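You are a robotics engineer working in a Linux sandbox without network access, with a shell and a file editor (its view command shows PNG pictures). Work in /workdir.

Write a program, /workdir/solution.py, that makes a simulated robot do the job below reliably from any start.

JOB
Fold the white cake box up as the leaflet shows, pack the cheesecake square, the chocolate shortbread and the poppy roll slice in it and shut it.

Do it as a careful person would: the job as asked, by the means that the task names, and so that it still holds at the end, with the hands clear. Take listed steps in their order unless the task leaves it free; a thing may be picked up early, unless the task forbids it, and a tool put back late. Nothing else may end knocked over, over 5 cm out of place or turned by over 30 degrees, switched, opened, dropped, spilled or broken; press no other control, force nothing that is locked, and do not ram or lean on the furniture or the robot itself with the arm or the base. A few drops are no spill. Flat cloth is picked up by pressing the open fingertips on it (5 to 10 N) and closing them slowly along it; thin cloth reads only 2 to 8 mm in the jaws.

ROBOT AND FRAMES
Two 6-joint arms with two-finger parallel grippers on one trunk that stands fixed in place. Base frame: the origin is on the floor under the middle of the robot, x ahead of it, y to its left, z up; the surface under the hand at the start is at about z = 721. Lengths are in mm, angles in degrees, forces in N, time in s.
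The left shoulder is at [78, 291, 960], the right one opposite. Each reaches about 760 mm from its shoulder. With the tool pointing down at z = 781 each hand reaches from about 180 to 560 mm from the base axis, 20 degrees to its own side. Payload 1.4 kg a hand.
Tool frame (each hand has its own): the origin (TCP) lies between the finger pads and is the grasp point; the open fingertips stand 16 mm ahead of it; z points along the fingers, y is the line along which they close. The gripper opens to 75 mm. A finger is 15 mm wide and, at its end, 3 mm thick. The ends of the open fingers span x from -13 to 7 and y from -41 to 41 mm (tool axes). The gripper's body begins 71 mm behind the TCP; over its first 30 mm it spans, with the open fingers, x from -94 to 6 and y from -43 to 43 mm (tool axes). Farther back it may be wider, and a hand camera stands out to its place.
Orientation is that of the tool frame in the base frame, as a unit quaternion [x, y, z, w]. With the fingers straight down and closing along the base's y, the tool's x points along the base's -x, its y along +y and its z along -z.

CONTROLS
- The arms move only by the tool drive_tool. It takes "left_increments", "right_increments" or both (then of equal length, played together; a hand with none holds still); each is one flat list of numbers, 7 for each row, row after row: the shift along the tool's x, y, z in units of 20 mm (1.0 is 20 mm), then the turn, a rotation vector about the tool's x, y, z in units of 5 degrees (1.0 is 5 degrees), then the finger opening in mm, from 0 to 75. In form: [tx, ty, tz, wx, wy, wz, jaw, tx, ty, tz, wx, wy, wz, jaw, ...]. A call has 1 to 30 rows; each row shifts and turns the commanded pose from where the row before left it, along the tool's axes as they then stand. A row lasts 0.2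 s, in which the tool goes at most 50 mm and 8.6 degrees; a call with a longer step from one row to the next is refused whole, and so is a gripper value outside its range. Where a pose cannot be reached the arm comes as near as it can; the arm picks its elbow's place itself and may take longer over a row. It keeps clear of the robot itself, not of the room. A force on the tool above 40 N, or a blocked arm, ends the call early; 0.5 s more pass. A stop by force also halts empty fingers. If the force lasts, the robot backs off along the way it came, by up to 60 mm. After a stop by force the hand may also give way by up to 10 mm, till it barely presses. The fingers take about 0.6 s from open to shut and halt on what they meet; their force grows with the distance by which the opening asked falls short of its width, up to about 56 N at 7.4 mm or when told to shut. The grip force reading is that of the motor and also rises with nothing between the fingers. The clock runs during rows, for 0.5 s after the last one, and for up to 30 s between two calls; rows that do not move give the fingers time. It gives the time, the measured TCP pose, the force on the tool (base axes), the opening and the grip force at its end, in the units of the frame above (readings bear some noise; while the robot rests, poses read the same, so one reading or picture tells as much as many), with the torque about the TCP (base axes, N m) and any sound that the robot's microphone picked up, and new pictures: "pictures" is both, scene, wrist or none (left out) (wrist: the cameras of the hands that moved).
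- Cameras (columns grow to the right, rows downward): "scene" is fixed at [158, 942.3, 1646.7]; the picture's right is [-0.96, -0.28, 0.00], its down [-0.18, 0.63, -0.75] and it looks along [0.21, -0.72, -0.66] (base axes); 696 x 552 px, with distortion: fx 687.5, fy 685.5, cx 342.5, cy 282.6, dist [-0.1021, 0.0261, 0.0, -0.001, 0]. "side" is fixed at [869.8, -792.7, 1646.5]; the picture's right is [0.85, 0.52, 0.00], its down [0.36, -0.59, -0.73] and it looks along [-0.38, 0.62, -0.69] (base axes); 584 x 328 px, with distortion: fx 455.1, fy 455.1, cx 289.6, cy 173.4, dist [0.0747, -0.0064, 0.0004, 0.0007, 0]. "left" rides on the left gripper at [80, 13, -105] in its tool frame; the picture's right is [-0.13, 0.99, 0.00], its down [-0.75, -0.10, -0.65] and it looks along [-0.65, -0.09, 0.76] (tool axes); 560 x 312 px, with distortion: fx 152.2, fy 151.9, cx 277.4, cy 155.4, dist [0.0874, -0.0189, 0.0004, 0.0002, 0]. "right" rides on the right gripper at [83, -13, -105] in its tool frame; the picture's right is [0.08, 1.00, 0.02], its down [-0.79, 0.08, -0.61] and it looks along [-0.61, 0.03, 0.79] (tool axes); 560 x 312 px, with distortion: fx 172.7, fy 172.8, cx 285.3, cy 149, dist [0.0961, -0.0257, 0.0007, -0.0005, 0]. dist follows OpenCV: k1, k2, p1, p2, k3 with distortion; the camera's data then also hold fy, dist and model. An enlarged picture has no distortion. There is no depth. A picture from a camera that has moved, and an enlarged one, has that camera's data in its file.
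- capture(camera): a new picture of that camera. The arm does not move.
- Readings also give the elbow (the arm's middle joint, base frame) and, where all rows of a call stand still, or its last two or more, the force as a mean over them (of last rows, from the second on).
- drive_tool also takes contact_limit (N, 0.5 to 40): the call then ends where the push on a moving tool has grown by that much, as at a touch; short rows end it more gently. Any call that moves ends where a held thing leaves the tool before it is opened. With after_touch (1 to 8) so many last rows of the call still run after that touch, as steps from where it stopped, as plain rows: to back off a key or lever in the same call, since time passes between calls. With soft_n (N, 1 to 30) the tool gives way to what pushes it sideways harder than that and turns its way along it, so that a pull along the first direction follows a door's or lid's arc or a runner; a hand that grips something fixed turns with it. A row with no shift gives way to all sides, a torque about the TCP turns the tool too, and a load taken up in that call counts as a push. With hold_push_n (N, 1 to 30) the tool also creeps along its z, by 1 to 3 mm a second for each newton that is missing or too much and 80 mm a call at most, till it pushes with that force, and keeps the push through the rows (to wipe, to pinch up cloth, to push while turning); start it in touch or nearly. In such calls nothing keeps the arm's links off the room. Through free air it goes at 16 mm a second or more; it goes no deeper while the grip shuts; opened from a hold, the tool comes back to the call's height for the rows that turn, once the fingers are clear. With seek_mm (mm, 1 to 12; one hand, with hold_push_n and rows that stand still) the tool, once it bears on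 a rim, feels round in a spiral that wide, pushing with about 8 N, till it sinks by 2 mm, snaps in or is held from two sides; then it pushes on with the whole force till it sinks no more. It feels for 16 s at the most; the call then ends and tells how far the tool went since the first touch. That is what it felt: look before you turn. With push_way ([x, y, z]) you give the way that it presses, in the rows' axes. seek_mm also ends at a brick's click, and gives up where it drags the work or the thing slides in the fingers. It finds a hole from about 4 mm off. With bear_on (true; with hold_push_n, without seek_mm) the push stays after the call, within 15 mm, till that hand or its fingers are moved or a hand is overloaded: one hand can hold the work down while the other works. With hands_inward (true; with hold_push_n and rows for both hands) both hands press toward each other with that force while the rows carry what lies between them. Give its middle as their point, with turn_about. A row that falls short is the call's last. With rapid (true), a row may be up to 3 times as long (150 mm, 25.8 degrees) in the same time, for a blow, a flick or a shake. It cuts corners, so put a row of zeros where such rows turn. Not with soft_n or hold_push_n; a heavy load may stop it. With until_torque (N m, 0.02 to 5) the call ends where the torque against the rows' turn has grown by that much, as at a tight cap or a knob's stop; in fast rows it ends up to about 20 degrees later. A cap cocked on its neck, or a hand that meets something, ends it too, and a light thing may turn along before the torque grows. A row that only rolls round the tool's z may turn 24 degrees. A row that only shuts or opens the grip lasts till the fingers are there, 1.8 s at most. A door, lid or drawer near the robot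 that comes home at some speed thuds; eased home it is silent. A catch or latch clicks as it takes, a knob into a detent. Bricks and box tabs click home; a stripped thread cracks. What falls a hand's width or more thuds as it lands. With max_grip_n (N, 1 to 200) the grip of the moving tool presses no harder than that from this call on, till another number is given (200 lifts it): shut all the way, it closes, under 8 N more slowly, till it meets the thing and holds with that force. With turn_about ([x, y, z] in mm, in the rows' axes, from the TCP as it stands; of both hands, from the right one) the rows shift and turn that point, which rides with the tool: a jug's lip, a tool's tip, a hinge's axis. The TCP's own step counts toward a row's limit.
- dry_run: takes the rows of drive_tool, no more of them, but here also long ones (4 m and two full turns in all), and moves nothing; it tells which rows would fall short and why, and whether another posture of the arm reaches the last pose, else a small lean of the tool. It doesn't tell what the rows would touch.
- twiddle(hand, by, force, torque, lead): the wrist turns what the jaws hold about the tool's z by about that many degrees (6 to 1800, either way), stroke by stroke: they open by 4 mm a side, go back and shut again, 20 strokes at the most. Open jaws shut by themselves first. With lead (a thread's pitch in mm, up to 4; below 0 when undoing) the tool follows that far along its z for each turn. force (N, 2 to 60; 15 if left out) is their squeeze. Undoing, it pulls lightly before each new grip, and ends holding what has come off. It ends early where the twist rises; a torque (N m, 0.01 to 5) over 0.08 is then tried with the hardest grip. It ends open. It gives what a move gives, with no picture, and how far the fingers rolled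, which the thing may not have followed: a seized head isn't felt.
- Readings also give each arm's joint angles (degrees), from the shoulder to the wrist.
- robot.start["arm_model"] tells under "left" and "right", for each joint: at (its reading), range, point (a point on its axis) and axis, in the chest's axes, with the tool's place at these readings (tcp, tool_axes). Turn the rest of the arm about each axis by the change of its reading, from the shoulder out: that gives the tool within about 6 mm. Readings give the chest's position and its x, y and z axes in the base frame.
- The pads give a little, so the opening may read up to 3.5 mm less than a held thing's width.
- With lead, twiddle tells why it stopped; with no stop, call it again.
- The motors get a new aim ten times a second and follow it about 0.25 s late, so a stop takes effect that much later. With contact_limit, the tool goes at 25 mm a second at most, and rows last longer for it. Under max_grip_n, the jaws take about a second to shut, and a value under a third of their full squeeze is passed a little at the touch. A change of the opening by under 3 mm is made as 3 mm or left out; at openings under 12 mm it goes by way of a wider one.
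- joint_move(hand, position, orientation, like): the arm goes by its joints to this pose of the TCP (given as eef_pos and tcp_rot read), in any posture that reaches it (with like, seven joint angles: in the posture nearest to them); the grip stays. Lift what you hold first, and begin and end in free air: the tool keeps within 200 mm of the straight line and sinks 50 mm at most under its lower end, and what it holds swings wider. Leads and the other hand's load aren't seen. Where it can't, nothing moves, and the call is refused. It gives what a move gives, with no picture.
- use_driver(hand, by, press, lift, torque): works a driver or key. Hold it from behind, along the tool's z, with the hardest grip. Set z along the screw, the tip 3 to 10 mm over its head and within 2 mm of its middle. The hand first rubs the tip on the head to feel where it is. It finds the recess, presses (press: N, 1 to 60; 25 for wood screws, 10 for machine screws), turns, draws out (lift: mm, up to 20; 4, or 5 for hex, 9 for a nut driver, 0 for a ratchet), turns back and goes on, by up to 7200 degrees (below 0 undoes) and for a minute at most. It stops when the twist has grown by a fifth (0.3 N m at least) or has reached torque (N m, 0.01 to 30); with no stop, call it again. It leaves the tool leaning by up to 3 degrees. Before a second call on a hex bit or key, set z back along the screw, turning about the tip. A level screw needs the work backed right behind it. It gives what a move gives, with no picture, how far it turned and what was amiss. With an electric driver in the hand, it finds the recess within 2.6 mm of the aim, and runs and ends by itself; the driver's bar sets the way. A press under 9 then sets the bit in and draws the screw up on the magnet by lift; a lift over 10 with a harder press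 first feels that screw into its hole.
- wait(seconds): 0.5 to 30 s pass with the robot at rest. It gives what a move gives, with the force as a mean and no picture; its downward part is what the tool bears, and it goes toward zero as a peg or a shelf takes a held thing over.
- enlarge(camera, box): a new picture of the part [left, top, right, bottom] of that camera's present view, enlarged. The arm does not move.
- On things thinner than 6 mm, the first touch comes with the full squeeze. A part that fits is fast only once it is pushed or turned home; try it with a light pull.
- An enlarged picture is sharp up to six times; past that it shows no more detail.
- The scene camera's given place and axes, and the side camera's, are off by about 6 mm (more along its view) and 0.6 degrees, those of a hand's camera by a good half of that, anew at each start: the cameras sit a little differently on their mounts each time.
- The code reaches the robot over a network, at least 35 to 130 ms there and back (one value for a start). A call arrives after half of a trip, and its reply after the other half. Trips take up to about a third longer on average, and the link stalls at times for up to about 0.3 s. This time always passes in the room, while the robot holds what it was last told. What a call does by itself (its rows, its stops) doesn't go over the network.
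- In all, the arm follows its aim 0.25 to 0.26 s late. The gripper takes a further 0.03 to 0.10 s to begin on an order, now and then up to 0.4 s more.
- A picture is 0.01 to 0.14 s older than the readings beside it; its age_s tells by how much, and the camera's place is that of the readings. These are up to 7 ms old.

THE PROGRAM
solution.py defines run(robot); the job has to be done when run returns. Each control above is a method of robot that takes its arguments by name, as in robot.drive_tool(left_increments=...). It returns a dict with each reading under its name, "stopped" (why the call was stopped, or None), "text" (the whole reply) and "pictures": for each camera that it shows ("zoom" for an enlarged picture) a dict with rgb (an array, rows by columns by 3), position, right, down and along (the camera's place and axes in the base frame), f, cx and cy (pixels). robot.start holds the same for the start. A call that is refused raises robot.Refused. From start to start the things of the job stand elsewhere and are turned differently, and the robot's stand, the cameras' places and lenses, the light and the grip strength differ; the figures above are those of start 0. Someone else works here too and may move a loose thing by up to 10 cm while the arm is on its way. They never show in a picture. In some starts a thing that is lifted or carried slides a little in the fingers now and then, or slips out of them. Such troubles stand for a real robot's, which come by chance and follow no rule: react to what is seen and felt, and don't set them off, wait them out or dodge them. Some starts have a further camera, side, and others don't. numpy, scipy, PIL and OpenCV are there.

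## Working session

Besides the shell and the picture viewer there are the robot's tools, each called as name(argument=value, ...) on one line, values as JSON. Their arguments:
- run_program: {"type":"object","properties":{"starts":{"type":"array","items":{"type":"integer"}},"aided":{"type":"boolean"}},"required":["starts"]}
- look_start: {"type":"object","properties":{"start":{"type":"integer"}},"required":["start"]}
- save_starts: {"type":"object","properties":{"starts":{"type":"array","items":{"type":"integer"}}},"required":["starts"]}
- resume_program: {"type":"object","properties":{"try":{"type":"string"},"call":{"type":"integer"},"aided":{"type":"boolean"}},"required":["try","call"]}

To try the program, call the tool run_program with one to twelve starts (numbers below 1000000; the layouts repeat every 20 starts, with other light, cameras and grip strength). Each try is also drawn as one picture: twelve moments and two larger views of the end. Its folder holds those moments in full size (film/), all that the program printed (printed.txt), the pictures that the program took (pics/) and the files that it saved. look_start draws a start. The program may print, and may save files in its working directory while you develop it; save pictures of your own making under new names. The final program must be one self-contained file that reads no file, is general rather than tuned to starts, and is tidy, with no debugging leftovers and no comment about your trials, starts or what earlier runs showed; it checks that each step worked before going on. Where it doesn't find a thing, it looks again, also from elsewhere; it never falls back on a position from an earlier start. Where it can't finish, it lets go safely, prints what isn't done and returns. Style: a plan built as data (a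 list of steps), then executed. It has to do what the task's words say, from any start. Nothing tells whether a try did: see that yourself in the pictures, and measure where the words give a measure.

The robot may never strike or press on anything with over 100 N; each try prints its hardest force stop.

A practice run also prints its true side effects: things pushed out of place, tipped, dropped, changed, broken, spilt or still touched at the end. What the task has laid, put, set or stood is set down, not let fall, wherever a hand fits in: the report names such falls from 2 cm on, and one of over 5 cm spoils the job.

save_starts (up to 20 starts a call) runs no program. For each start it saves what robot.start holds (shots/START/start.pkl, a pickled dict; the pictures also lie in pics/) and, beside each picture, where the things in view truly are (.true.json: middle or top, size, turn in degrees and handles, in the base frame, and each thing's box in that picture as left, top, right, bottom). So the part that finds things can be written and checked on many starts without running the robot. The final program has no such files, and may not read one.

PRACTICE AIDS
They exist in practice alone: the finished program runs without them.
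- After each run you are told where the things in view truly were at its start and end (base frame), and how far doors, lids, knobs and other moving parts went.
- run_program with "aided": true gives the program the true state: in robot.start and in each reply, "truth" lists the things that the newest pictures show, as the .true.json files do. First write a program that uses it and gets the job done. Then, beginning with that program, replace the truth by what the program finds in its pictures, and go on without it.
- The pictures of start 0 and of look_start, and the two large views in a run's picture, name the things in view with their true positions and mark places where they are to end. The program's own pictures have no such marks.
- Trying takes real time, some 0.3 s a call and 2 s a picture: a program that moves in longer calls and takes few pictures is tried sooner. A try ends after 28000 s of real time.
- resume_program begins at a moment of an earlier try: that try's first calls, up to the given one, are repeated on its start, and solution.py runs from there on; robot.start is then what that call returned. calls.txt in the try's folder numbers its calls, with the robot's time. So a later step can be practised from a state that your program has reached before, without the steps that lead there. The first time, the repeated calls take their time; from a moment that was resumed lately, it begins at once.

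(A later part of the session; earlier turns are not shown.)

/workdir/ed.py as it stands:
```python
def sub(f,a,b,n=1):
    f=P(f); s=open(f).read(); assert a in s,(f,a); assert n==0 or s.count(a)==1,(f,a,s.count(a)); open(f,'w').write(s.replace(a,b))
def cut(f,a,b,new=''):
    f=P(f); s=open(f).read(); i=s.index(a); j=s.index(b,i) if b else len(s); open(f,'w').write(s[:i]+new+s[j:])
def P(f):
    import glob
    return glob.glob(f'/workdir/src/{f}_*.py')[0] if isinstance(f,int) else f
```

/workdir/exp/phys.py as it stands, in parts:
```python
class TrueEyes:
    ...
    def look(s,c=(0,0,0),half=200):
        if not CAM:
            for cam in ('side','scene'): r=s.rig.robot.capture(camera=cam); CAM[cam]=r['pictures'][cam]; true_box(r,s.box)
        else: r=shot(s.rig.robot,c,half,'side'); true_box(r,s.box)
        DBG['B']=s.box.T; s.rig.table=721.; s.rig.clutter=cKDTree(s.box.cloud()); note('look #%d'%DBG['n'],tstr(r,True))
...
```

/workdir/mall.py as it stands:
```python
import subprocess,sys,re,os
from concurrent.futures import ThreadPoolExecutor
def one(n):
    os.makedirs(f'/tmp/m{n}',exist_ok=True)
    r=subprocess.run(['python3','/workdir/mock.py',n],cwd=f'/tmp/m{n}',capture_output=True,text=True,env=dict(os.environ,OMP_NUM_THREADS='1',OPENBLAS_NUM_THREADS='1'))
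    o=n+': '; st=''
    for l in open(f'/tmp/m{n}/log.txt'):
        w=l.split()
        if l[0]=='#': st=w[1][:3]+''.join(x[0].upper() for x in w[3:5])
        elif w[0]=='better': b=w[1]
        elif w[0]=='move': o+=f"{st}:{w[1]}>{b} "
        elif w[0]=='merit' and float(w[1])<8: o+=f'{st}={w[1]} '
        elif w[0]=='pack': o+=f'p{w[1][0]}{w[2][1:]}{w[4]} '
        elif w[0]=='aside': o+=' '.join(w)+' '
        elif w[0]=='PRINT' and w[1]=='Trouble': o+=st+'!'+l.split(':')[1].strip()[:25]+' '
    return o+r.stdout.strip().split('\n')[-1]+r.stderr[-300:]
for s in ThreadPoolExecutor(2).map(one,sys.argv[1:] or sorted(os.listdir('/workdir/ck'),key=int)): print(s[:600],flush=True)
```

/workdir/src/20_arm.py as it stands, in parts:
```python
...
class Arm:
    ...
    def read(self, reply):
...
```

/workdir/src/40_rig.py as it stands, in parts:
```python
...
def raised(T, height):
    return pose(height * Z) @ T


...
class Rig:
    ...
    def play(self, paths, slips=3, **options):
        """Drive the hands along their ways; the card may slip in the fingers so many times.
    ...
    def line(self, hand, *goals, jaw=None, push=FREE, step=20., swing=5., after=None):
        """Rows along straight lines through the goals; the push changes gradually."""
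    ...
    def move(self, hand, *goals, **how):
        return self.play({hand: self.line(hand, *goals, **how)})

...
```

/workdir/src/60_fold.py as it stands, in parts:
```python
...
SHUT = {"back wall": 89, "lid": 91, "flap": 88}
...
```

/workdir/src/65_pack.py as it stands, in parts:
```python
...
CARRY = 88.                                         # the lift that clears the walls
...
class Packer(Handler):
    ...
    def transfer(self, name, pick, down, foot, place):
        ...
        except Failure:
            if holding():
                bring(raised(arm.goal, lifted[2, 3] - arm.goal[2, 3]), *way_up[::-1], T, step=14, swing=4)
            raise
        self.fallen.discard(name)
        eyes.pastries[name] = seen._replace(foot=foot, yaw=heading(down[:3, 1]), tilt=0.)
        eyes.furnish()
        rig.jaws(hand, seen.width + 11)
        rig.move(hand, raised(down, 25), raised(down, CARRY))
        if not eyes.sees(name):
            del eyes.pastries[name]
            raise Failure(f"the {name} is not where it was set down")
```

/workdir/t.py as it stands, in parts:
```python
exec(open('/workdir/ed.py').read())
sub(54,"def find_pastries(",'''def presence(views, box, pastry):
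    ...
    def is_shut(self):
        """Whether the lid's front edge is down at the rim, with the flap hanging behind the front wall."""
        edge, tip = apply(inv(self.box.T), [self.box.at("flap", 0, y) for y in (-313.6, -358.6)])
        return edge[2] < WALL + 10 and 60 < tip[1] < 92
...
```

```bash
cd /workdir && python3 - <<'E'
exec(open('/workdir/ed.py').read())
sub(65,"        rig.move(hand, raised(down, 25), raised(down, CARRY))\n","        rig.play({hand: rig.line(hand, raised(down, 25), raised(down, CARRY))}, max_grip_n=200)\n")
E
grep -n "def shut" -B60 -A45 src/60_fold.py | cut -c1-170; cat src/56_look.py
```

```text
1-
2-
3-# ---------------------------------------------------------------- folding
4-
5-PRESS = 22.                                         # newtons that pin the card down
6-CREASE_TIME = 5.                                    # seconds for a held fold to take its set
7-CURLED = dict.fromkeys(family("front wall"), 68)    # the front wall, rolled but not caught
8-LAID_BACK = {"back wall": 0, "lid": 0}
9-UPRIGHT = {"back wall": 90, "lid": 12}              # the open lid, pushed up by a finger
10-SHUT = {"back wall": 89, "lid": 91, "flap": 88}
11-LENGTHWISE = list(product((180, 0), (0, -15, 15, -30, 30)))     # azimuths and pitches with the jaws along the box
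12-
13-
14-def rest_after(angle):
15-    """The angle to which a crease springs back."""
16-    return max(0., .64 * (angle - 13))
17-
18-
19:def shut_to(angle):
20-    """The box in its own frame, with the back wall upright and the lid at an angle."""
21-    return FLAT.folded({"back wall": 90, "lid": angle})
22-
23-
24-def lengthwise(ways, jaw):
25-    """Options for the lists of ways that a function gives for an azimuth and a pitch."""
26-    for detail in LENGTHWISE:
27-        poses = [way.pose for part in ways(*detail) for way in part]
28-        yield from (Option(hand, poses, jaw, detail) for hand in HANDS)
29-
30-
31-class Folder(Handler):
32-    """The moves that fold the box. Each gives the folds that it expects to have made."""
33-
34-    def __init__(self, rig, eyes):
35-        super().__init__(rig, eyes)
36-        self.prised = []                            # the panel and its fold before each try
37-        self.creased = set()                        # panels that have been pressed far over
38-
39-    def across(self, name, stances, jaw, pitches, makeshifts=()):
40-        """Bring a hand over a crease that lies on the table, with its jaws across it.
41-
42-        Gives the hand, the crease's frame, the tool's turn in it, and the outer fingertip by the opening."""
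43-        options = [Option(hand, [H @ placed(p, rot(-Y, tilt) @ R) for p, tilt in stances], jaw, (along, way, pitch),
44-                          PLENTY if pitch in pitches else SCANT + 2.5)
45-                   for pitch, along, way in product((*pitches, *makeshifts), (0, .3, -.3, .55, -.55, .75, -.75), (1, -1))
46-                   for H, R in [self.edge_frame(name, along, way, pitch)] for hand in HANDS]
47-        (hand, _, _, (along, way, pitch), *_), = self.prepare(self.clear(options, 0, family(name) + ["lid"]))
48-        return hand, *self.edge_frame(name, along, way, pitch), lambda jaw: vec(HEEL * np.sign(pitch), way * jaw / 2, 16)
49-
50-    def prise(self, name):
51-        """Lift a lying panel: one fingertip pins the card down, the other pad rolls the edge up.
52-
53-        After a try that has got it no farther, the fingertip presses harder."""
54-        rig, length = self.rig, width_of(name)
55-        roll = 24 if self.box.folds[name] < 4 else 40
56-        hand, H, R, finger = self.across(name, (((length - 28, 0, 68), -5), ((length - 28, 0, 2), -5),
57-                                                ((length - 42, 0, 25), roll)), 75, (20, 15, 27), [10])
58-        arm, fold = rig.arms[hand], self.box.folds[name]
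59-        reach, height = length * cosd(fold), length * sind(fold)
60-        press = PRESS + 2 * (sum(panel == name and abs(angle - fold) < 4 for panel, angle in self.prised) % 5)
61-
62-        def stance(point, tilt, at):
63-            return H @ placed(point, rot(-Y, tilt) @ R, at)
64-
--
269-        """Ways that take the fingertips under the lid, and ways that push it upright."""
270-        return ([self.leaning(*detail, [0, -reach - y, z], 45) for y, z in ((62, 85), (42, 11), (0, 7))],
271-                [self.leaning(*detail, FLAT.folded({"back wall": a, "lid": 12}).at("lid", 0, -reach, -4),
272-                              np.clip(95 - a, 20, 45)) for a in range(10, 91, 10)])
273-
274-    def push_up(self, hand, hold, up):
275-        """Push lid and back wall upright from below, while the front wall is held down."""
276-        rig, level = self.rig, hold.poses[2]
277-        rig.move(hold.hand, level, swing=3, push=wrench(level, (TIP, -6 * Z)))
278-        rig.follow(hand, *up, step=20)
279-        rig.wait(CREASE_TIME)
280-        self.eyes.look(UPRIGHT)
281-        if self.box.folds["back wall"] < 70:
282-            raise Failure("the lid has not come up")
283-
284-    def raise_back(self):
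285-        """Tip the box to get a finger under the lid and crease the back wall; then lay the lid back to work on it."""
286-        rig = self.rig
287-
288-        def ways(*detail):
289-            down = [self.leaning(*detail, FLAT.folded({"back wall": a}).at("lid", 0, -333, -4), np.clip(95 - a, 20, 45))
290-                    for a in (85, 70, 55, 40, 25)]
291-            onto = [self.leaning(*detail, [0, y, z], 20) for y, z in ((-375, 125), (-350, 200), (-240, 170), (-240, 2))]
292-            return *self.under_lid(333, *detail), down + onto
293-
294-        work, hold = self.prepare(lengthwise(ways, 0), self.handles(["front wall"], (0, 12), 42), shapes=self.box.legs(UPRIGHT)[0])
295-        (under, up, down), (_, _, level, tipped, lifted) = ways(*work.detail), hold.poses
296-        self.seize(hold)
297-        rig.follow(work.hand, under[1], step=20)
298-        rig.move(hold.hand, tipped, swing=3)
299-        rig.follow(work.hand, under[2], up[0], step=15)
300-        self.push_up(work.hand, hold, up[1:])
301-        rig.follow(work.hand, *down, step=20)
302-        self.eyes.believe(self.box.folded(LAID_BACK))
303-        rig.move(hold.hand, lifted, step=10)
304-        rig.wait(CREASE_TIME)
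305-        rig.move(hold.hand, level, step=10)
306-        self.let_go(work)
307-        self.release(hold)
308-        return LAID_BACK
309-
310-    def wing_lifts(self):
311-        """Ways to take a wing, swing the lid off the table by it and let go."""
312-        swing = about(self.box.at("base", *PANELS["back wall"].hinge), rot(self.box.T[:3, 0], -21))
313-        for grip in self.handles(["near wing", "far wing"], [-12], 0):
314-            yield grip._replace(poses=[*grip.poses[:3], *swing @ grip.poses[2::-1]], meets=4)
315-
316-    def lift_lid(self, hand, lift, hold, under, up):
317-        """Lift the lid by a wing till a finger gets under it, and push it upright; the packed box stays level."""
318-        rig = self.rig
319-        self.seize(lift)
320-        rig.move(lift.hand, lift.poses[3], step=12)
321-        rig.follow(hand, *under[1:], up[0], step=15)
322-        self.release(lift._replace(poses=lift.poses[::-1]))
323-        rig.travel(hold.hand, hold.poses[0], hold.jaw)
324-        self.seize(hold)
325-        self.push_up(hand, hold, up[1:])
326-        self.release(hold)
327-        self.eyes.look()
328-
329:    def shut(self):
330-        """One hand brings the lid over; the other bends the flap in behind the front wall."""
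331-        rig = self.rig
332-
333-        def pushing(*detail):
334-            over = [self.leaning(*detail, shut_to(lid).at("lid", 0, -141.6 - s, -1), tilt,
335-                                 90 / s * vec(0, cosd(lid), -sind(lid)))
336-                    for lid, s, tilt in ((22, 130, 22), (34, 110, 27), (46, 90, 33), (56, 78, 39), (68, 70, 44))]
337-            brace = [self.leaning(*detail, [0, y, z], 44) for y, z in ((-35, 98), (-108, 70), (-105, 40), (-92, 40), (-140, 92))]
338-            return *self.under_lid(293, *detail), over, brace
339-
340-        def blocking(*detail):
341-            return [[self.leaning(*detail, [0, y, z], -52) for y, z in ((145, 70), (110, 22), (94, 22))]]
342-
343-        def tucking(azimuth, pitch):
344-            def astride(lid, ahead, below, lift=0, force=0):
345-                back = shut_to(lid).at("lid", 0, -282, -1)
346-                span = shut_to(lid).at("lid", 0, -313.6) + [0, ahead, -below] - back
347-                width = np.linalg.norm(span)
348-                T = self.box.T @ placed(back + lift * Z, rot(X, heading(span[1:])) @ downward(azimuth, pitch),
349-                                        (HEEL * np.sign(pitch), cosd(azimuth) * width / 2, 16))
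350-                return Way(T, width, wrench(T, (TIP, -force * self.box.T[:3, 1])))
351-
352-            return ([astride(*knot) for knot in ((66, 42, 22, 50), (66, 42, 22), (69, 25, 22))],
353-                    [astride(*knot) for knot in ((69, -3, 22, 0, 1.5), (78, -4, 21, 0, 1.5), (82, 3, 5), (84, 5, -5),
354-                                                 (86, -10, -2), (90, -10, 0))])
355-
356-        lying = self.box.folds["back wall"] + self.box.folds["lid"] < 12
357-        if lying:
358-            self.eyes.believe(self.box.folded(LAID_BACK))
359-        grips = [self.wing_lifts(), self.handles(["front wall"], [0], 0)] if lying else []
360-        work, *grips, block, tuck = self.prepare(lengthwise(pushing, 0), *grips, lengthwise(blocking, 0), lengthwise(tucking, 60),
361-                                                 shapes=self.box.legs(UPRIGHT)[0])
362-        if lying:
363-            self.lift_lid(work.hand, *grips, *self.under_lid(293, *work.detail))
364-        rear, (under, up, over, (*brace, away)) = work.hand, pushing(*work.detail)
365-        fore, (against,), (straddle, inward) = block.hand, blocking(*block.detail), tucking(*tuck.detail)
366-        rig.follow(fore, *against, step=15)
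367-        if not lying:
368-            rig.follow(rear, *under, *up, step=20)
369-        rig.follow(rear, *over)
370-        rig.move(fore, against[1].pose, against[0].pose, raised(against[0].pose, 90), straddle[0].pose)
371-        self.eyes.believe(self.box.folded({"lid": 67}))
372-        rig.follow(fore, *straddle)
373-        rig.follow(rear, *brace)
374-        for way in inward:


# ---------------------------------------------------------------- looking

class Eyes:
    """Keeps track of the box and of what stands round it."""

    def __init__(self, rig):
        self.rig, self.box, self.heights, self.pastries = rig, None, None, {}
        self.views, self.haunts = [], {}            # where the box was last seen from, and each pastry found
        self.palettes, self.scene = {}, None        # what the survey tells about the cameras

    def snap(self, camera):
        picture = self.rig.robot.capture(camera=camera)["pictures"][camera]
        links = np.vstack([arm.balls(arm.q + arm.bend(arm.q), 0)[0][FINGERS + len(HAND_BALLS):] for arm in self.rig.arms.values()])
        view = View(picture, self.rig.room, self.rig.arms.get(camera), self.palettes.get(camera), links)
        if camera == "scene" and self.scene is not None:
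            view.T = view.given = self.scene
        return view

    def aboard(self, name):
        """Whether a pastry lies on the card."""
        return name in self.pastries and self.box.hides(self.pastries[name].foot + 12 * Z, self.pastries[name].foot[None] - 5 * Z)[0]

    def believe(self, box):
        for name in filter(self.aboard, PASTRIES):
            pastry, shift = self.pastries[name], box.T @ inv(self.box.T)
            self.pastries[name] = pastry._replace(foot=apply(shift, pastry.foot), yaw=pastry.yaw + heading(shift[:3, 0]))
        self.box, self.rig.clutter = box, cKDTree(box.cloud())

    def overview(self):
        """Pictures of the whole table from both hands."""
        rig, views = self.rig, []
        for hand in sorted(HANDS, key=lambda h: rig.arms[h].side * rig.arms[h].goal[1, 3]):
            arm = rig.arms[hand]
            rig.park(rig.other(hand))
            rig.travel(hand, placed([290, 70 * arm.side, rig.room.table + 215], downward(180, 8)), 75)
            views.append(self.snap(hand))
            rig.park(hand)
            views.append(self.snap(hand))
        return views

    def over_box(self):
        """Pictures of what the box's walls hide from afar."""
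        rig = self.rig
        for hand, arm in rig.arms.items():
            rig.park(rig.other(hand))
            for ahead, pitch in product((130, 90, 50, 10), (0, -15, -30)):
                spot = self.box.at("base", 0, -90, 135) + [ahead, 110 * arm.side, 0]
                T = placed(spot, downward(heading(arm.foot - spot), pitch))
                q, spare = arm.ik(T)
                if spare > 8 and rig.gaps(hand, q, 75).min() > 22 and rig.route(hand, T) is not None:
                    rig.travel(hand, T, 75)
                    yield self.snap(hand)
                    break
        yield self.snap("scene")

    def chart(self, views, blank):
        """Map the table and find the pastries in pictures that all show the flat blank at one place."""
        shares = [support([view], blank)[0] for view in views if len(view.match(blank, 2).points) > 60]
        if len(shares) < 4 or sorted(shares)[1] < .35:
            raise Failure("the flat blank is not seen lying still")
        self.pastries, self.haunts = {}, {}
        self.believe(blank)
        table = blank.T[2, 3] - CARD / 2
        depth, self.heights = chart_room(views, table, footprint(blank.cloud()))
        self.rig.room = Room(table, depth)
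        self.seek(views, PASTRIES)

    def seek(self, views, names):
        """Search the table for some pastries; once found, they are not sought where other things stood."""
        room = self.rig.room
        where = (room.depth > 0) & (around(370 * X) < 560) & (cv2.erode(np.float32(self.heights), disc(5)) < TALL)
        if set(names) <= set(self.haunts):
            where &= np.any([self.heights < 2, *(around(self.haunts[name]) < 125 for name in names)], 0)
        for name in set(self.pastries) - set(names):
            where &= around(self.pastries[name].foot) > 42
        bulky = cv2.dilate(cv2.erode(np.uint8(self.heights > 55), disc(6)), disc(9))
        for name, pastry in find_pastries(views, self.box, where, names).items():
            note("found", name, pastry.foot)
            self.pastries[name], self.haunts[name] = pastry, pastry.foot
            self.heights = np.minimum(self.heights, np.where(around(pastry.foot) < np.where(bulky, 46, 100), 1, TALL))
        self.furnish()

    def furnish(self, but=None):
        """Tell the arms what stands on the table."""
        heights, room = np.float32(self.heights), self.rig.room
        for pastry in (self.pastries[name] for name in self.pastries if name != but and not self.aboard(name)):
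            outline = cv2.convexHull(np.int32(np.transpose(cells(prism(pastry))[::-1])))
            heights = cv2.fillPoly(heights.copy(), [outline], np.ptp(prism(pastry)[:, 2]) + 6)
        self.rig.room = Room(room.table, room.depth, heights)

    def stances(self, view, count):
        """Postures from which pictures of the blank tell most about the errors of a view's arm."""
        rig, arm, random = self.rig, view.arm, np.random.default_rng(1)
        probe, choices = copy(view), []
        outline = apply(self.box.T, EDGES.point[EDGES.cut])
        for _ in range(3000):
            tip = self.box.at("base", *random.uniform([-140, -350, 65], [140, 200, 170]))
            T = placed(tip, turn(random.uniform(-.65, .65, 3) * [1, 1, 0]) @ downward(random.uniform(0, 360)))
            q, spare = arm.ik(T)
            if spare < 12 or len(choices) >= 12 * count:
                continue
            probe.posture, probe.T = (q, 0., FREE), T @ probe.mount
            pixels, seen = probe.project(outline)
            if np.mean(seen & (pixels[:, 1] < probe.c[1] + 10)) > .4 and (rig.gaps(arm.name, q, 75) > (45, 25, 45)).all():
                sway = probe.sway()
                sway = np.r_[sway[:3] - skew(tip) @ sway[3:], 300 * sway[3:]]
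                choices.append((T, q, np.c_[sway, np.eye(6)[:, :3], np.r_[np.cross(Z, tip), 300 * Z] / 57]))
        doubt, chosen = np.diag(np.r_[Arm.SPREAD, 5, 5, 5, .5] ** 2), []
        for _ in range(min(count, len(choices))):
            gains = [np.linalg.det(np.eye(6) + J @ doubt @ J.T) for _, _, J in choices]
            chosen.append(choices.pop(int(np.argmax(gains))))
            J = chosen[-1][2]
            doubt = np.linalg.inv(np.linalg.inv(doubt) + J.T @ J)
        while chosen:
            yield chosen.pop(int(np.argmin([np.abs(q - arm.q).sum() for _, q, _ in chosen])))[0]

    def survey(self):
        """Find the flat blank, and learn the errors of arms and cameras from its known outline."""
        rig, arms = self.rig, list(self.rig.arms.values())
        first = {camera: self.snap(camera) for camera in rig.robot.start["pictures"]}
        views = [*first.values(), *self.overview()]
        self.chart(views, find_blank(views, arms, rig.room.table))
        for hand in HANDS:
            for T in self.stances(first[hand], 10):
                if rig.route(hand, T) is not None:
                    rig.travel(hand, T)
                    views.append(self.snap(hand))
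            rig.park(hand)
        for view in (view for view in views if not view.arm):
            view.given = self.box.T @ inv(search([view], self.box, [0], 60).T) @ view.T
        self.chart(views, fit(views, self.box, {}, (12, 8, 5, 3, 2, 2), arms)[0])
        self.scene = first["scene"].T
        self.palettes = {"scene": first["scene"].palette, **{
            arm.name: np.median([view.palette for view in views if view.arm is arm], 0) for arm in arms}}

    def watch_box(self, expected=None, elsewhere=False):
        """See how the box lies and is folded; gives the views."""
        views = self.overview() if elsewhere else [self.snap(hand) for hand in HANDS]
        views.append(self.snap("scene"))
        box = track(views, self.box, expected or {})
        share, count = support(views, box)
        note("share", share * 100, count)
        if share < .38 or count < 40:
            raise Failure("the box is not to be made out")
        self.believe(box)
        self.views = views
        return views

    def makes_out(self, name):
        """Whether one of the last views plainly shows a panel where it is taken to be."""
        return any(share > .65 and count > 15 for view in self.views for share, count in [support([view], self.box, [name])])

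    def look(self, expected=None, elsewhere=False):
        """Watch the box, and follow the pastries that have left their places."""
        views = self.watch_box(expected, elsewhere)
        gone = [name for name in PASTRIES if name not in self.pastries or presence(views, self.box, self.pastries[name]) < -.5]
        if gone:
            note("gone", gone)
            self.seek(views, gone)
        return views

    def sees(self, name):
        """Look for a pastry, from elsewhere if need be; tells whether it is found."""
        def shown(views):
            return name in self.pastries and presence(views, self.box, self.pastries[name]) > .4

        views = []
        for source in (self.look, self.over_box, partial(self.look, elsewhere=True)):
            views = [view for view in views if view.arm] + list(source())
            if not shown(views):
                self.seek(views, [name])
            if shown(views):
                return True
        return False

    def locate(self, name):
        """A pastry where it is seen or, if it is hidden, where a close look is to be taken for it."""
        if not self.sees(name) and name not in self.pastries:
            raise Failure(f"the {name} is not to be seen")
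        return self.pastries[name]

    def inspect(self, hand, name):
        """A pastry as a hand sees it from close by; a small shift is put down to that one view in part."""
        known, view = self.pastries[name], self.snap(hand)
        guesses = [known._replace(foot=known.foot + [x, y, 0], yaw=known.yaw + yaw)
                   for x, y, yaw in product((0, -20, 20), (0, -20, 20), (0, -25, 25) if sided(known) else (0,))]
        pastry, share = max((fit_pastry([view], self.box, guess, (10, 10, 12 if sided(known) else .01, 2, 1.5)) for guess in guesses),
                            key=lambda f: f[1] - np.linalg.norm(f[0].foot - known.foot) / 300)
        note("inspect", share * 100, pastry.foot - known.foot, pastry.yaw - known.yaw, pastry.width)
        if share < .4 or presence([view], self.box, pastry) < -.3:
            del self.pastries[name]
            raise Failure(f"the {name} has moved")
        shift = pastry.foot - known.foot
        self.pastries[name] = pastry._replace(foot=known.foot + shift * np.clip(np.linalg.norm(shift) / 16, .45, 1),
                                              width=max(pastry.width, known.width))
        return self.pastries[name]
```

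```bash
cd /workdir && sed -n 372,420p src/60_fold.py; grep -n "def amended" -B3 -A75 src/52_eyes.py; ls runs | tail -20; grep -E "STEP|PRINT|share" runs/096_start213*/log.txt | tail -30 | cut -c1-200
```

```text
        rig.follow(fore, *straddle)
        rig.follow(rear, *brace)
        for way in inward:
            rig.follow(fore, way, step=5)
        self.eyes.believe(self.box.folded(SHUT))
        rig.wait(2 * CREASE_TIME)
        self.let_go(tuck)
        rig.move(rear, away.pose)
        return SHUT

    def is_shut(self):
        """Whether the lid is seen with its front edge down at the rim, where the bent flap can only hang inside."""
        _, ahead, height = apply(inv(self.box.T), self.box.at("flap", 0, -313.6))
        return ahead > 60 and height < WALL + 9 and self.box.folds["flap"] > 50 and self.eyes.makes_out("lid")
101-               for m in (view.match(box, reach, names) for view in views))
102-
103-
104:def amended(views, box):
105-    """The box with its bent lid, wings and flap turned, if they are plainly not where it has them."""
106-    for name in family("lid"):
107-        if box.folds[name] > 55 and credit(views, box, family(name)) < 0:
108-            turned = max((box.folded({name: box.folds[name] + by}) for by in range(-45, 31, 3)),
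109-                         key=lambda shape: credit(views, shape, family(name)))
110-            if credit(views, turned, family(name)) > 8 and support(views, turned, family(name))[0] > .6:
111-                box = turned
112-    return box
113-
114-
115-def track(views, last, expected):
116-    """The box in some pictures, from how it was last seen and the folds that it should have got since."""
117-    doubts = {name: 8. if name in expected else .7 for name in NAMES[1:] if last.folds[name] != LATCHED.get(name)}
118-    expected = {name: angle for name, angle in expected.items() if name in doubts}
119-    steady = [name for name in NAMES if not any(name in family(other) for other in expected)]
120-
121-    def scanned(box):
122-        for name, likeliest in expected.items():
123-            low, high = np.clip(np.sort([last.folds[name], likeliest]) + [-25, 25], -12, 116)
124-            box = max((box.folded({name: angle}) for angle in np.arange(low, high + 1, 4)), key=lambda shape: (
125-                credit(views, shape, family(name), 3) - abs(shape.folds[name] - likeliest) ** .5))
126-        return box
127-
128-    def fits(box):
129-        box = fit(views, box, {}, (14, 9, 6, 4, 3), panels=steady)[0]
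130-        seeds = [scanned(box)] + [fit(views, shape, dict.fromkeys(expected, 8.), (14, 9, 6))[0]
131-                                  for shape in (box, last.moved(box.T)) if expected]
132-        for seed in seeds:
133-            shape = fit(views, seed, doubts, (4, 3, 2, 2))[0]
134-            yield credit(views, shape), support(views, shape)[0], shape
135-
136-    best = max(fits(last.folded(expected)), key=by_merit)
137-    if best[1] < .7:
138-        best = max(best, *fits(search(views, last.folded(expected), range(-40, 41, 4), 170)), key=by_merit)
139-    return fit(views, amended(views, best[2]), {}, (4, 2))[0]
140-
141-
142-def find_blank(views, arms, table):
143-    """The flat blank, whichever way round it fits better, while the arms' errors are unknown."""
144-    def fitted(guess):
145-        for arm in arms:
146-            arm.errors = Arm.PRIOR
147-        return fit(views, guess, {}, (24, 18, 12, 8, 5, 3, 2), arms)[0]
148-
149-    first = search(views, Box(pose([350, 0, table + CARD / 2])), range(-90, 90, 4), 600)
150-    second = search(views, first, range(168, 193, 4), 300)
151-    return fitted(max(first, second, key=lambda guess: support(views, fitted(guess))[1]))
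097_start190
098_start166
098_start190
099_start166
099_start190
099_start270
099_start277
100_start190
101_start166
101_start190
101_start270
101_start30
102_start166
102_start190
102_start213
102_start270
103_start166
103_start190
103_start213
103_start30
PRINT Trouble on trying to shut the lid: there is no room for it
PRINT Trouble on trying to shut the lid: there is no room for it
PRINT Stopped, since 6 tries to shut the lid have failed. Not done: shut the lid
```

```bash
cd /workdir && ls runs/096_start213 runs/096_start213/film | head -40; cut -c1-200 runs/096_start213/printed.txt | tail -12; sed -n 60,102p src/52_eyes.py; sed -n 1,200p src/58_hands.py | grep -n "def \|class "
```

```text
runs/096_start213:
calls.txt
film.png
log.txt
printed.txt
solution.py
Trouble on trying to shut the lid: there is no room for it
Trouble on trying to shut the lid: there is no room for it
Stopped, since 6 tries to shut the lid have failed. Not done: shut the lid
    def turning(point, axis):
        return np.radians(np.r_[np.cross(point, axis), axis])

    for reach in reaches:
        shape, rows, misses = adopt(), [], []
        hinges = [turning(shape.at(name, *PANELS[name].hinge), shape.frame(name)[:3, :3] @ PANELS[name].axis)
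                  for name in names]
        moves = np.array([*np.eye(6)[:3], turning(shape.T[:3, 3], Z), *hinges]).T
        for k, view in enumerate(views):
            found = view.match(shape, reach, panels)
            panel, points, normals, rim, offsets, _ = (column[found.found] for column in found)
            pull = view.leverage(points, normals)
            pull = np.c_[pull, np.cross(points, pull)]
            J = np.zeros((len(pull), len(x)))
            J[:, :own - 1], J[:, own - 1] = pull @ moves, rim
            for i, name in enumerate(names):
                J[:, 4 + i] *= np.isin(panel, [NAMES.index(member) for member in family(name)])
            if view.arm in arms:
                J[:, own + n * arms.index(view.arm):][:, :n] = -pull @ sways[k]
            J[:, first + 6 * k:][:, :6] = -pull @ np.array(
                [*np.eye(6)[:3], *(turning(view.T[:3, 3], axis) for axis in np.eye(3))]).T
            rows.append(J)
            misses.append(offsets - x[own - 1] * rim)
        J, miss, step, scale = np.vstack(rows), np.hstack(misses), np.zeros(len(x)), max(.8, reach / 3.5)
        for _ in range(4):
            weight = (scale + (miss - J @ step) ** 2 / scale) ** -2
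            H = J.T @ (J * weight[:, None]) + np.diag(spread ** -2)
            step = np.linalg.solve(H, J.T @ (weight * miss) - x / spread ** 2)
        x += step
    return adopt(), np.sqrt(np.diag(np.linalg.inv(H)))[:own - 1]


def support(views, box, names=NAMES):
    """The share of the edge points in sight that are found where the box has them, and their number."""
    good = np.hstack([m.found & (np.abs(m.offsets) < 1.3) for m in (view.match(box, 2, names) for view in views)])
    return good.sum() / max(1, len(good)), good.sum()


def credit(views, box, names=NAMES, reach=2):
    """Edge points found near where the box has them, less half of those that are missed."""
    return sum((1.5 * m.found * np.exp(-(1.5 * m.offsets / reach) ** 2) - .5).sum()
               for m in (view.match(box, reach, names) for view in views))

14:class Handler:
17:    def __init__(self, rig, eyes):
21:    def box(self):
24:    def ranked(self, options, shift, least):
45:    def choose(self, lists, swept, origin, T, least):
70:    def plan_view(self):
74:    def places(self):
84:        def leeway_of(batch):
94:    def path_to(self, place):
98:        def touching(T):
106:    def better(self, rate, least):
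123:    def arrange(self, rate, moves=3):
138:    def approach(self, chosen, origin):
151:    def prepare(self, *lists, shapes=()):
158:    def standing(self, box, but=()):
163:    def clear(self, options, margin, but=()):
172:    def holds(self, spots, jaw=50, height=75, but=()):
179:    def hold(self, option, force=12.):
184:    def let_go(self, option):
189:    def edge_frame(self, name, along, way, pitch):
199:    def handles(self, names, leans, lift, places=(0, .55, -.55)):ls: cannot access 'runs/096_start213/film': No such file or directory
```

```bash
cd /workdir && python3 - <<'E'
exec(open('/workdir/ed.py').read())
sub(60,"""        rig.move(rear, away.pose)
        return SHUT
""","""        rig.move(rear, away.pose)
        self.eyes.look(SHUT)
        if not self.is_shut():
            self.eyes.look(SHUT, elsewhere=True)
""")
E
cp -r src old/src_104
./mk 'calls=1500' && timeout 560 python3 mall.py 2>&1 | tail -22 | cut -c1-200
```

```text
0: pl48,36 pl24,12 pr20,20 calls 364 sim 765 cpu 7
1: priNS:5.1>12.0 pl32,32 pr28,24 pr24,24 calls 376 sim 807 cpu 8
2: priNS:3.0>12.0 priNS:7.7>12.0 turNB:7.6>11.9 raiBW:3.0>7.0 raiBW:7.0>11.3 priNW:4.0>12.0 priFO:5.8>12.0 pl20,20 pl36,8 pl4,4 shuLC:3.0>9.0 calls 417 sim 850 cpu 20
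3: raiBW:3.0>11.3 priFW:4.2>11.3 priNW:3.0>12.0 pl28,28 pr12,12 pr28,28 calls 393 sim 846 cpu 10
4: aside poppy roll slice right [ 500. -480. 727.] turFF:6.3>12.0 priNW:3.2>11.1 pl42,36 pr24,24 pr28,28 calls 396 sim 831 cpu 10
5: priNS:4.3>12.0 turFF:3.0>12.0 rolFW:3.0>12.0 turFB:3.0>12.0 priNW:3.0>11.8 priNW:3.0>12.0 priFO:5.5>12.0 pl28,28 pl28,12 pr50,40 shuLC:3.0>9.0 calls 426 sim 904 cpu 17
6: priNS:3.0>12.0 pl20,20 pl24,24 pr24,24 calls 375 sim 794 cpu 8
7: priNS:7.0>12.0 raiBW:5.0>11.2 priFW:6.8>12.0 priNW:3.0>12.0 pr16,16 pl20,20 pl28,28 calls 397 sim 842 cpu 9
8: priFS:7.9>12.0 priNS:3.0>12.0 turFB:3.0>12.0 pl36,36 pr12,12 pl48,40 calls 389 sim 834 cpu 9
9: priFS:4.6>11.8 priNS:3.0>12.0 turFF:3.1>12.0 turNF:3.0>12.0 turFB:3.0>12.0 turNB:3.0>8.8 raiBW:3.0>11.3 pacCS:3.0>11.7 pr40,36 pr32,8 pl40,40 shuLC:6.5>9.0 calls 432 sim 883 cpu 36
10: raiBW:3.0>11.3 priNW:3.0>12.0 priNW:5.5>12.0 priFO:7.9>12.0 pacCS:7.2>11.3 pl42,8 pacCS:3.0>11.4 pr40,28 pr36,36 shuLC:7.8>9.6 calls 422 sim 892 cpu 19
11: priNS:3.0>11.6 raiBW:3.7>11.0 priNW:7.8>12.0 pl32,32 pl28,20 pr32,32 calls 388 sim 803 cpu 10
12: priNS:7.7>12.0 priNW:4.8>11.2 pl36,36 pl28,28 pr28,28 calls 378 sim 797 cpu 8
13: turFB:3.8>12.0 raiBW:7.0>10.8 priFW:5.5>11.2 priNW:3.0>12.0 priNW:3.0>12.0 priFO:5.5>12.0 pr16,16 pacCS:6.2>11.9 pr36,8 pl40,40 calls 422 sim 884 cpu 15
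14: priNS:3.0>12.0 turNB:3.0>11.3 raiBW:3.0>9.8 priFW:4.7>12.0 priNW:3.0>11.7 priNW:6.8>9.3 pr4,4 pacCS:3.0>14.8 pr8,8 pl24,24 shuLC:6.7>9.8 calls 431 sim 904 cpu 18
15: priNW:7.9>11.8 priNW:6.2>12.0 priFO:5.5>12.0 pr24,24 pl16,16 pl40,40 shuLC:3.0>9.0 calls 395 sim 834 cpu 11
16: priNS:3.0>11.6 pl20,20 pl24,12 pl32,32 calls 370 sim 793 cpu 8
17: turFB:3.2>12.0 raiBW:6.1>11.3 priNW:3.0>11.6 priFO:5.5>11.6 pacCS:3.0>11.4 pl46,36 pl36,12 pr32,32 calls 406 sim 861 cpu 11
18: priNS:3.0>11.8 turFF:6.0>11.0 priNW:3.0>12.0 pl36,36 pl20,16 pr24,24 calls 386 sim 799 cpu 8
19: priFS:5.0>12.0 priNS:3.0>11.3 raiBW:6.2>11.1 pl24,24 pr36,20 pr28,28 calls 385 sim 825 cpu 8
```

```bash
cd /workdir && ./mk 'calls=1500,trace=["pack"]' && free -m && df -h . | tail -1
```

```text
               total        used        free      shared  buff/cache   available
Mem:            3983         363        3446          13         406        3620
Swap:              0           0           0
/dev/vda        252G  4.5G   77G   6% /
```

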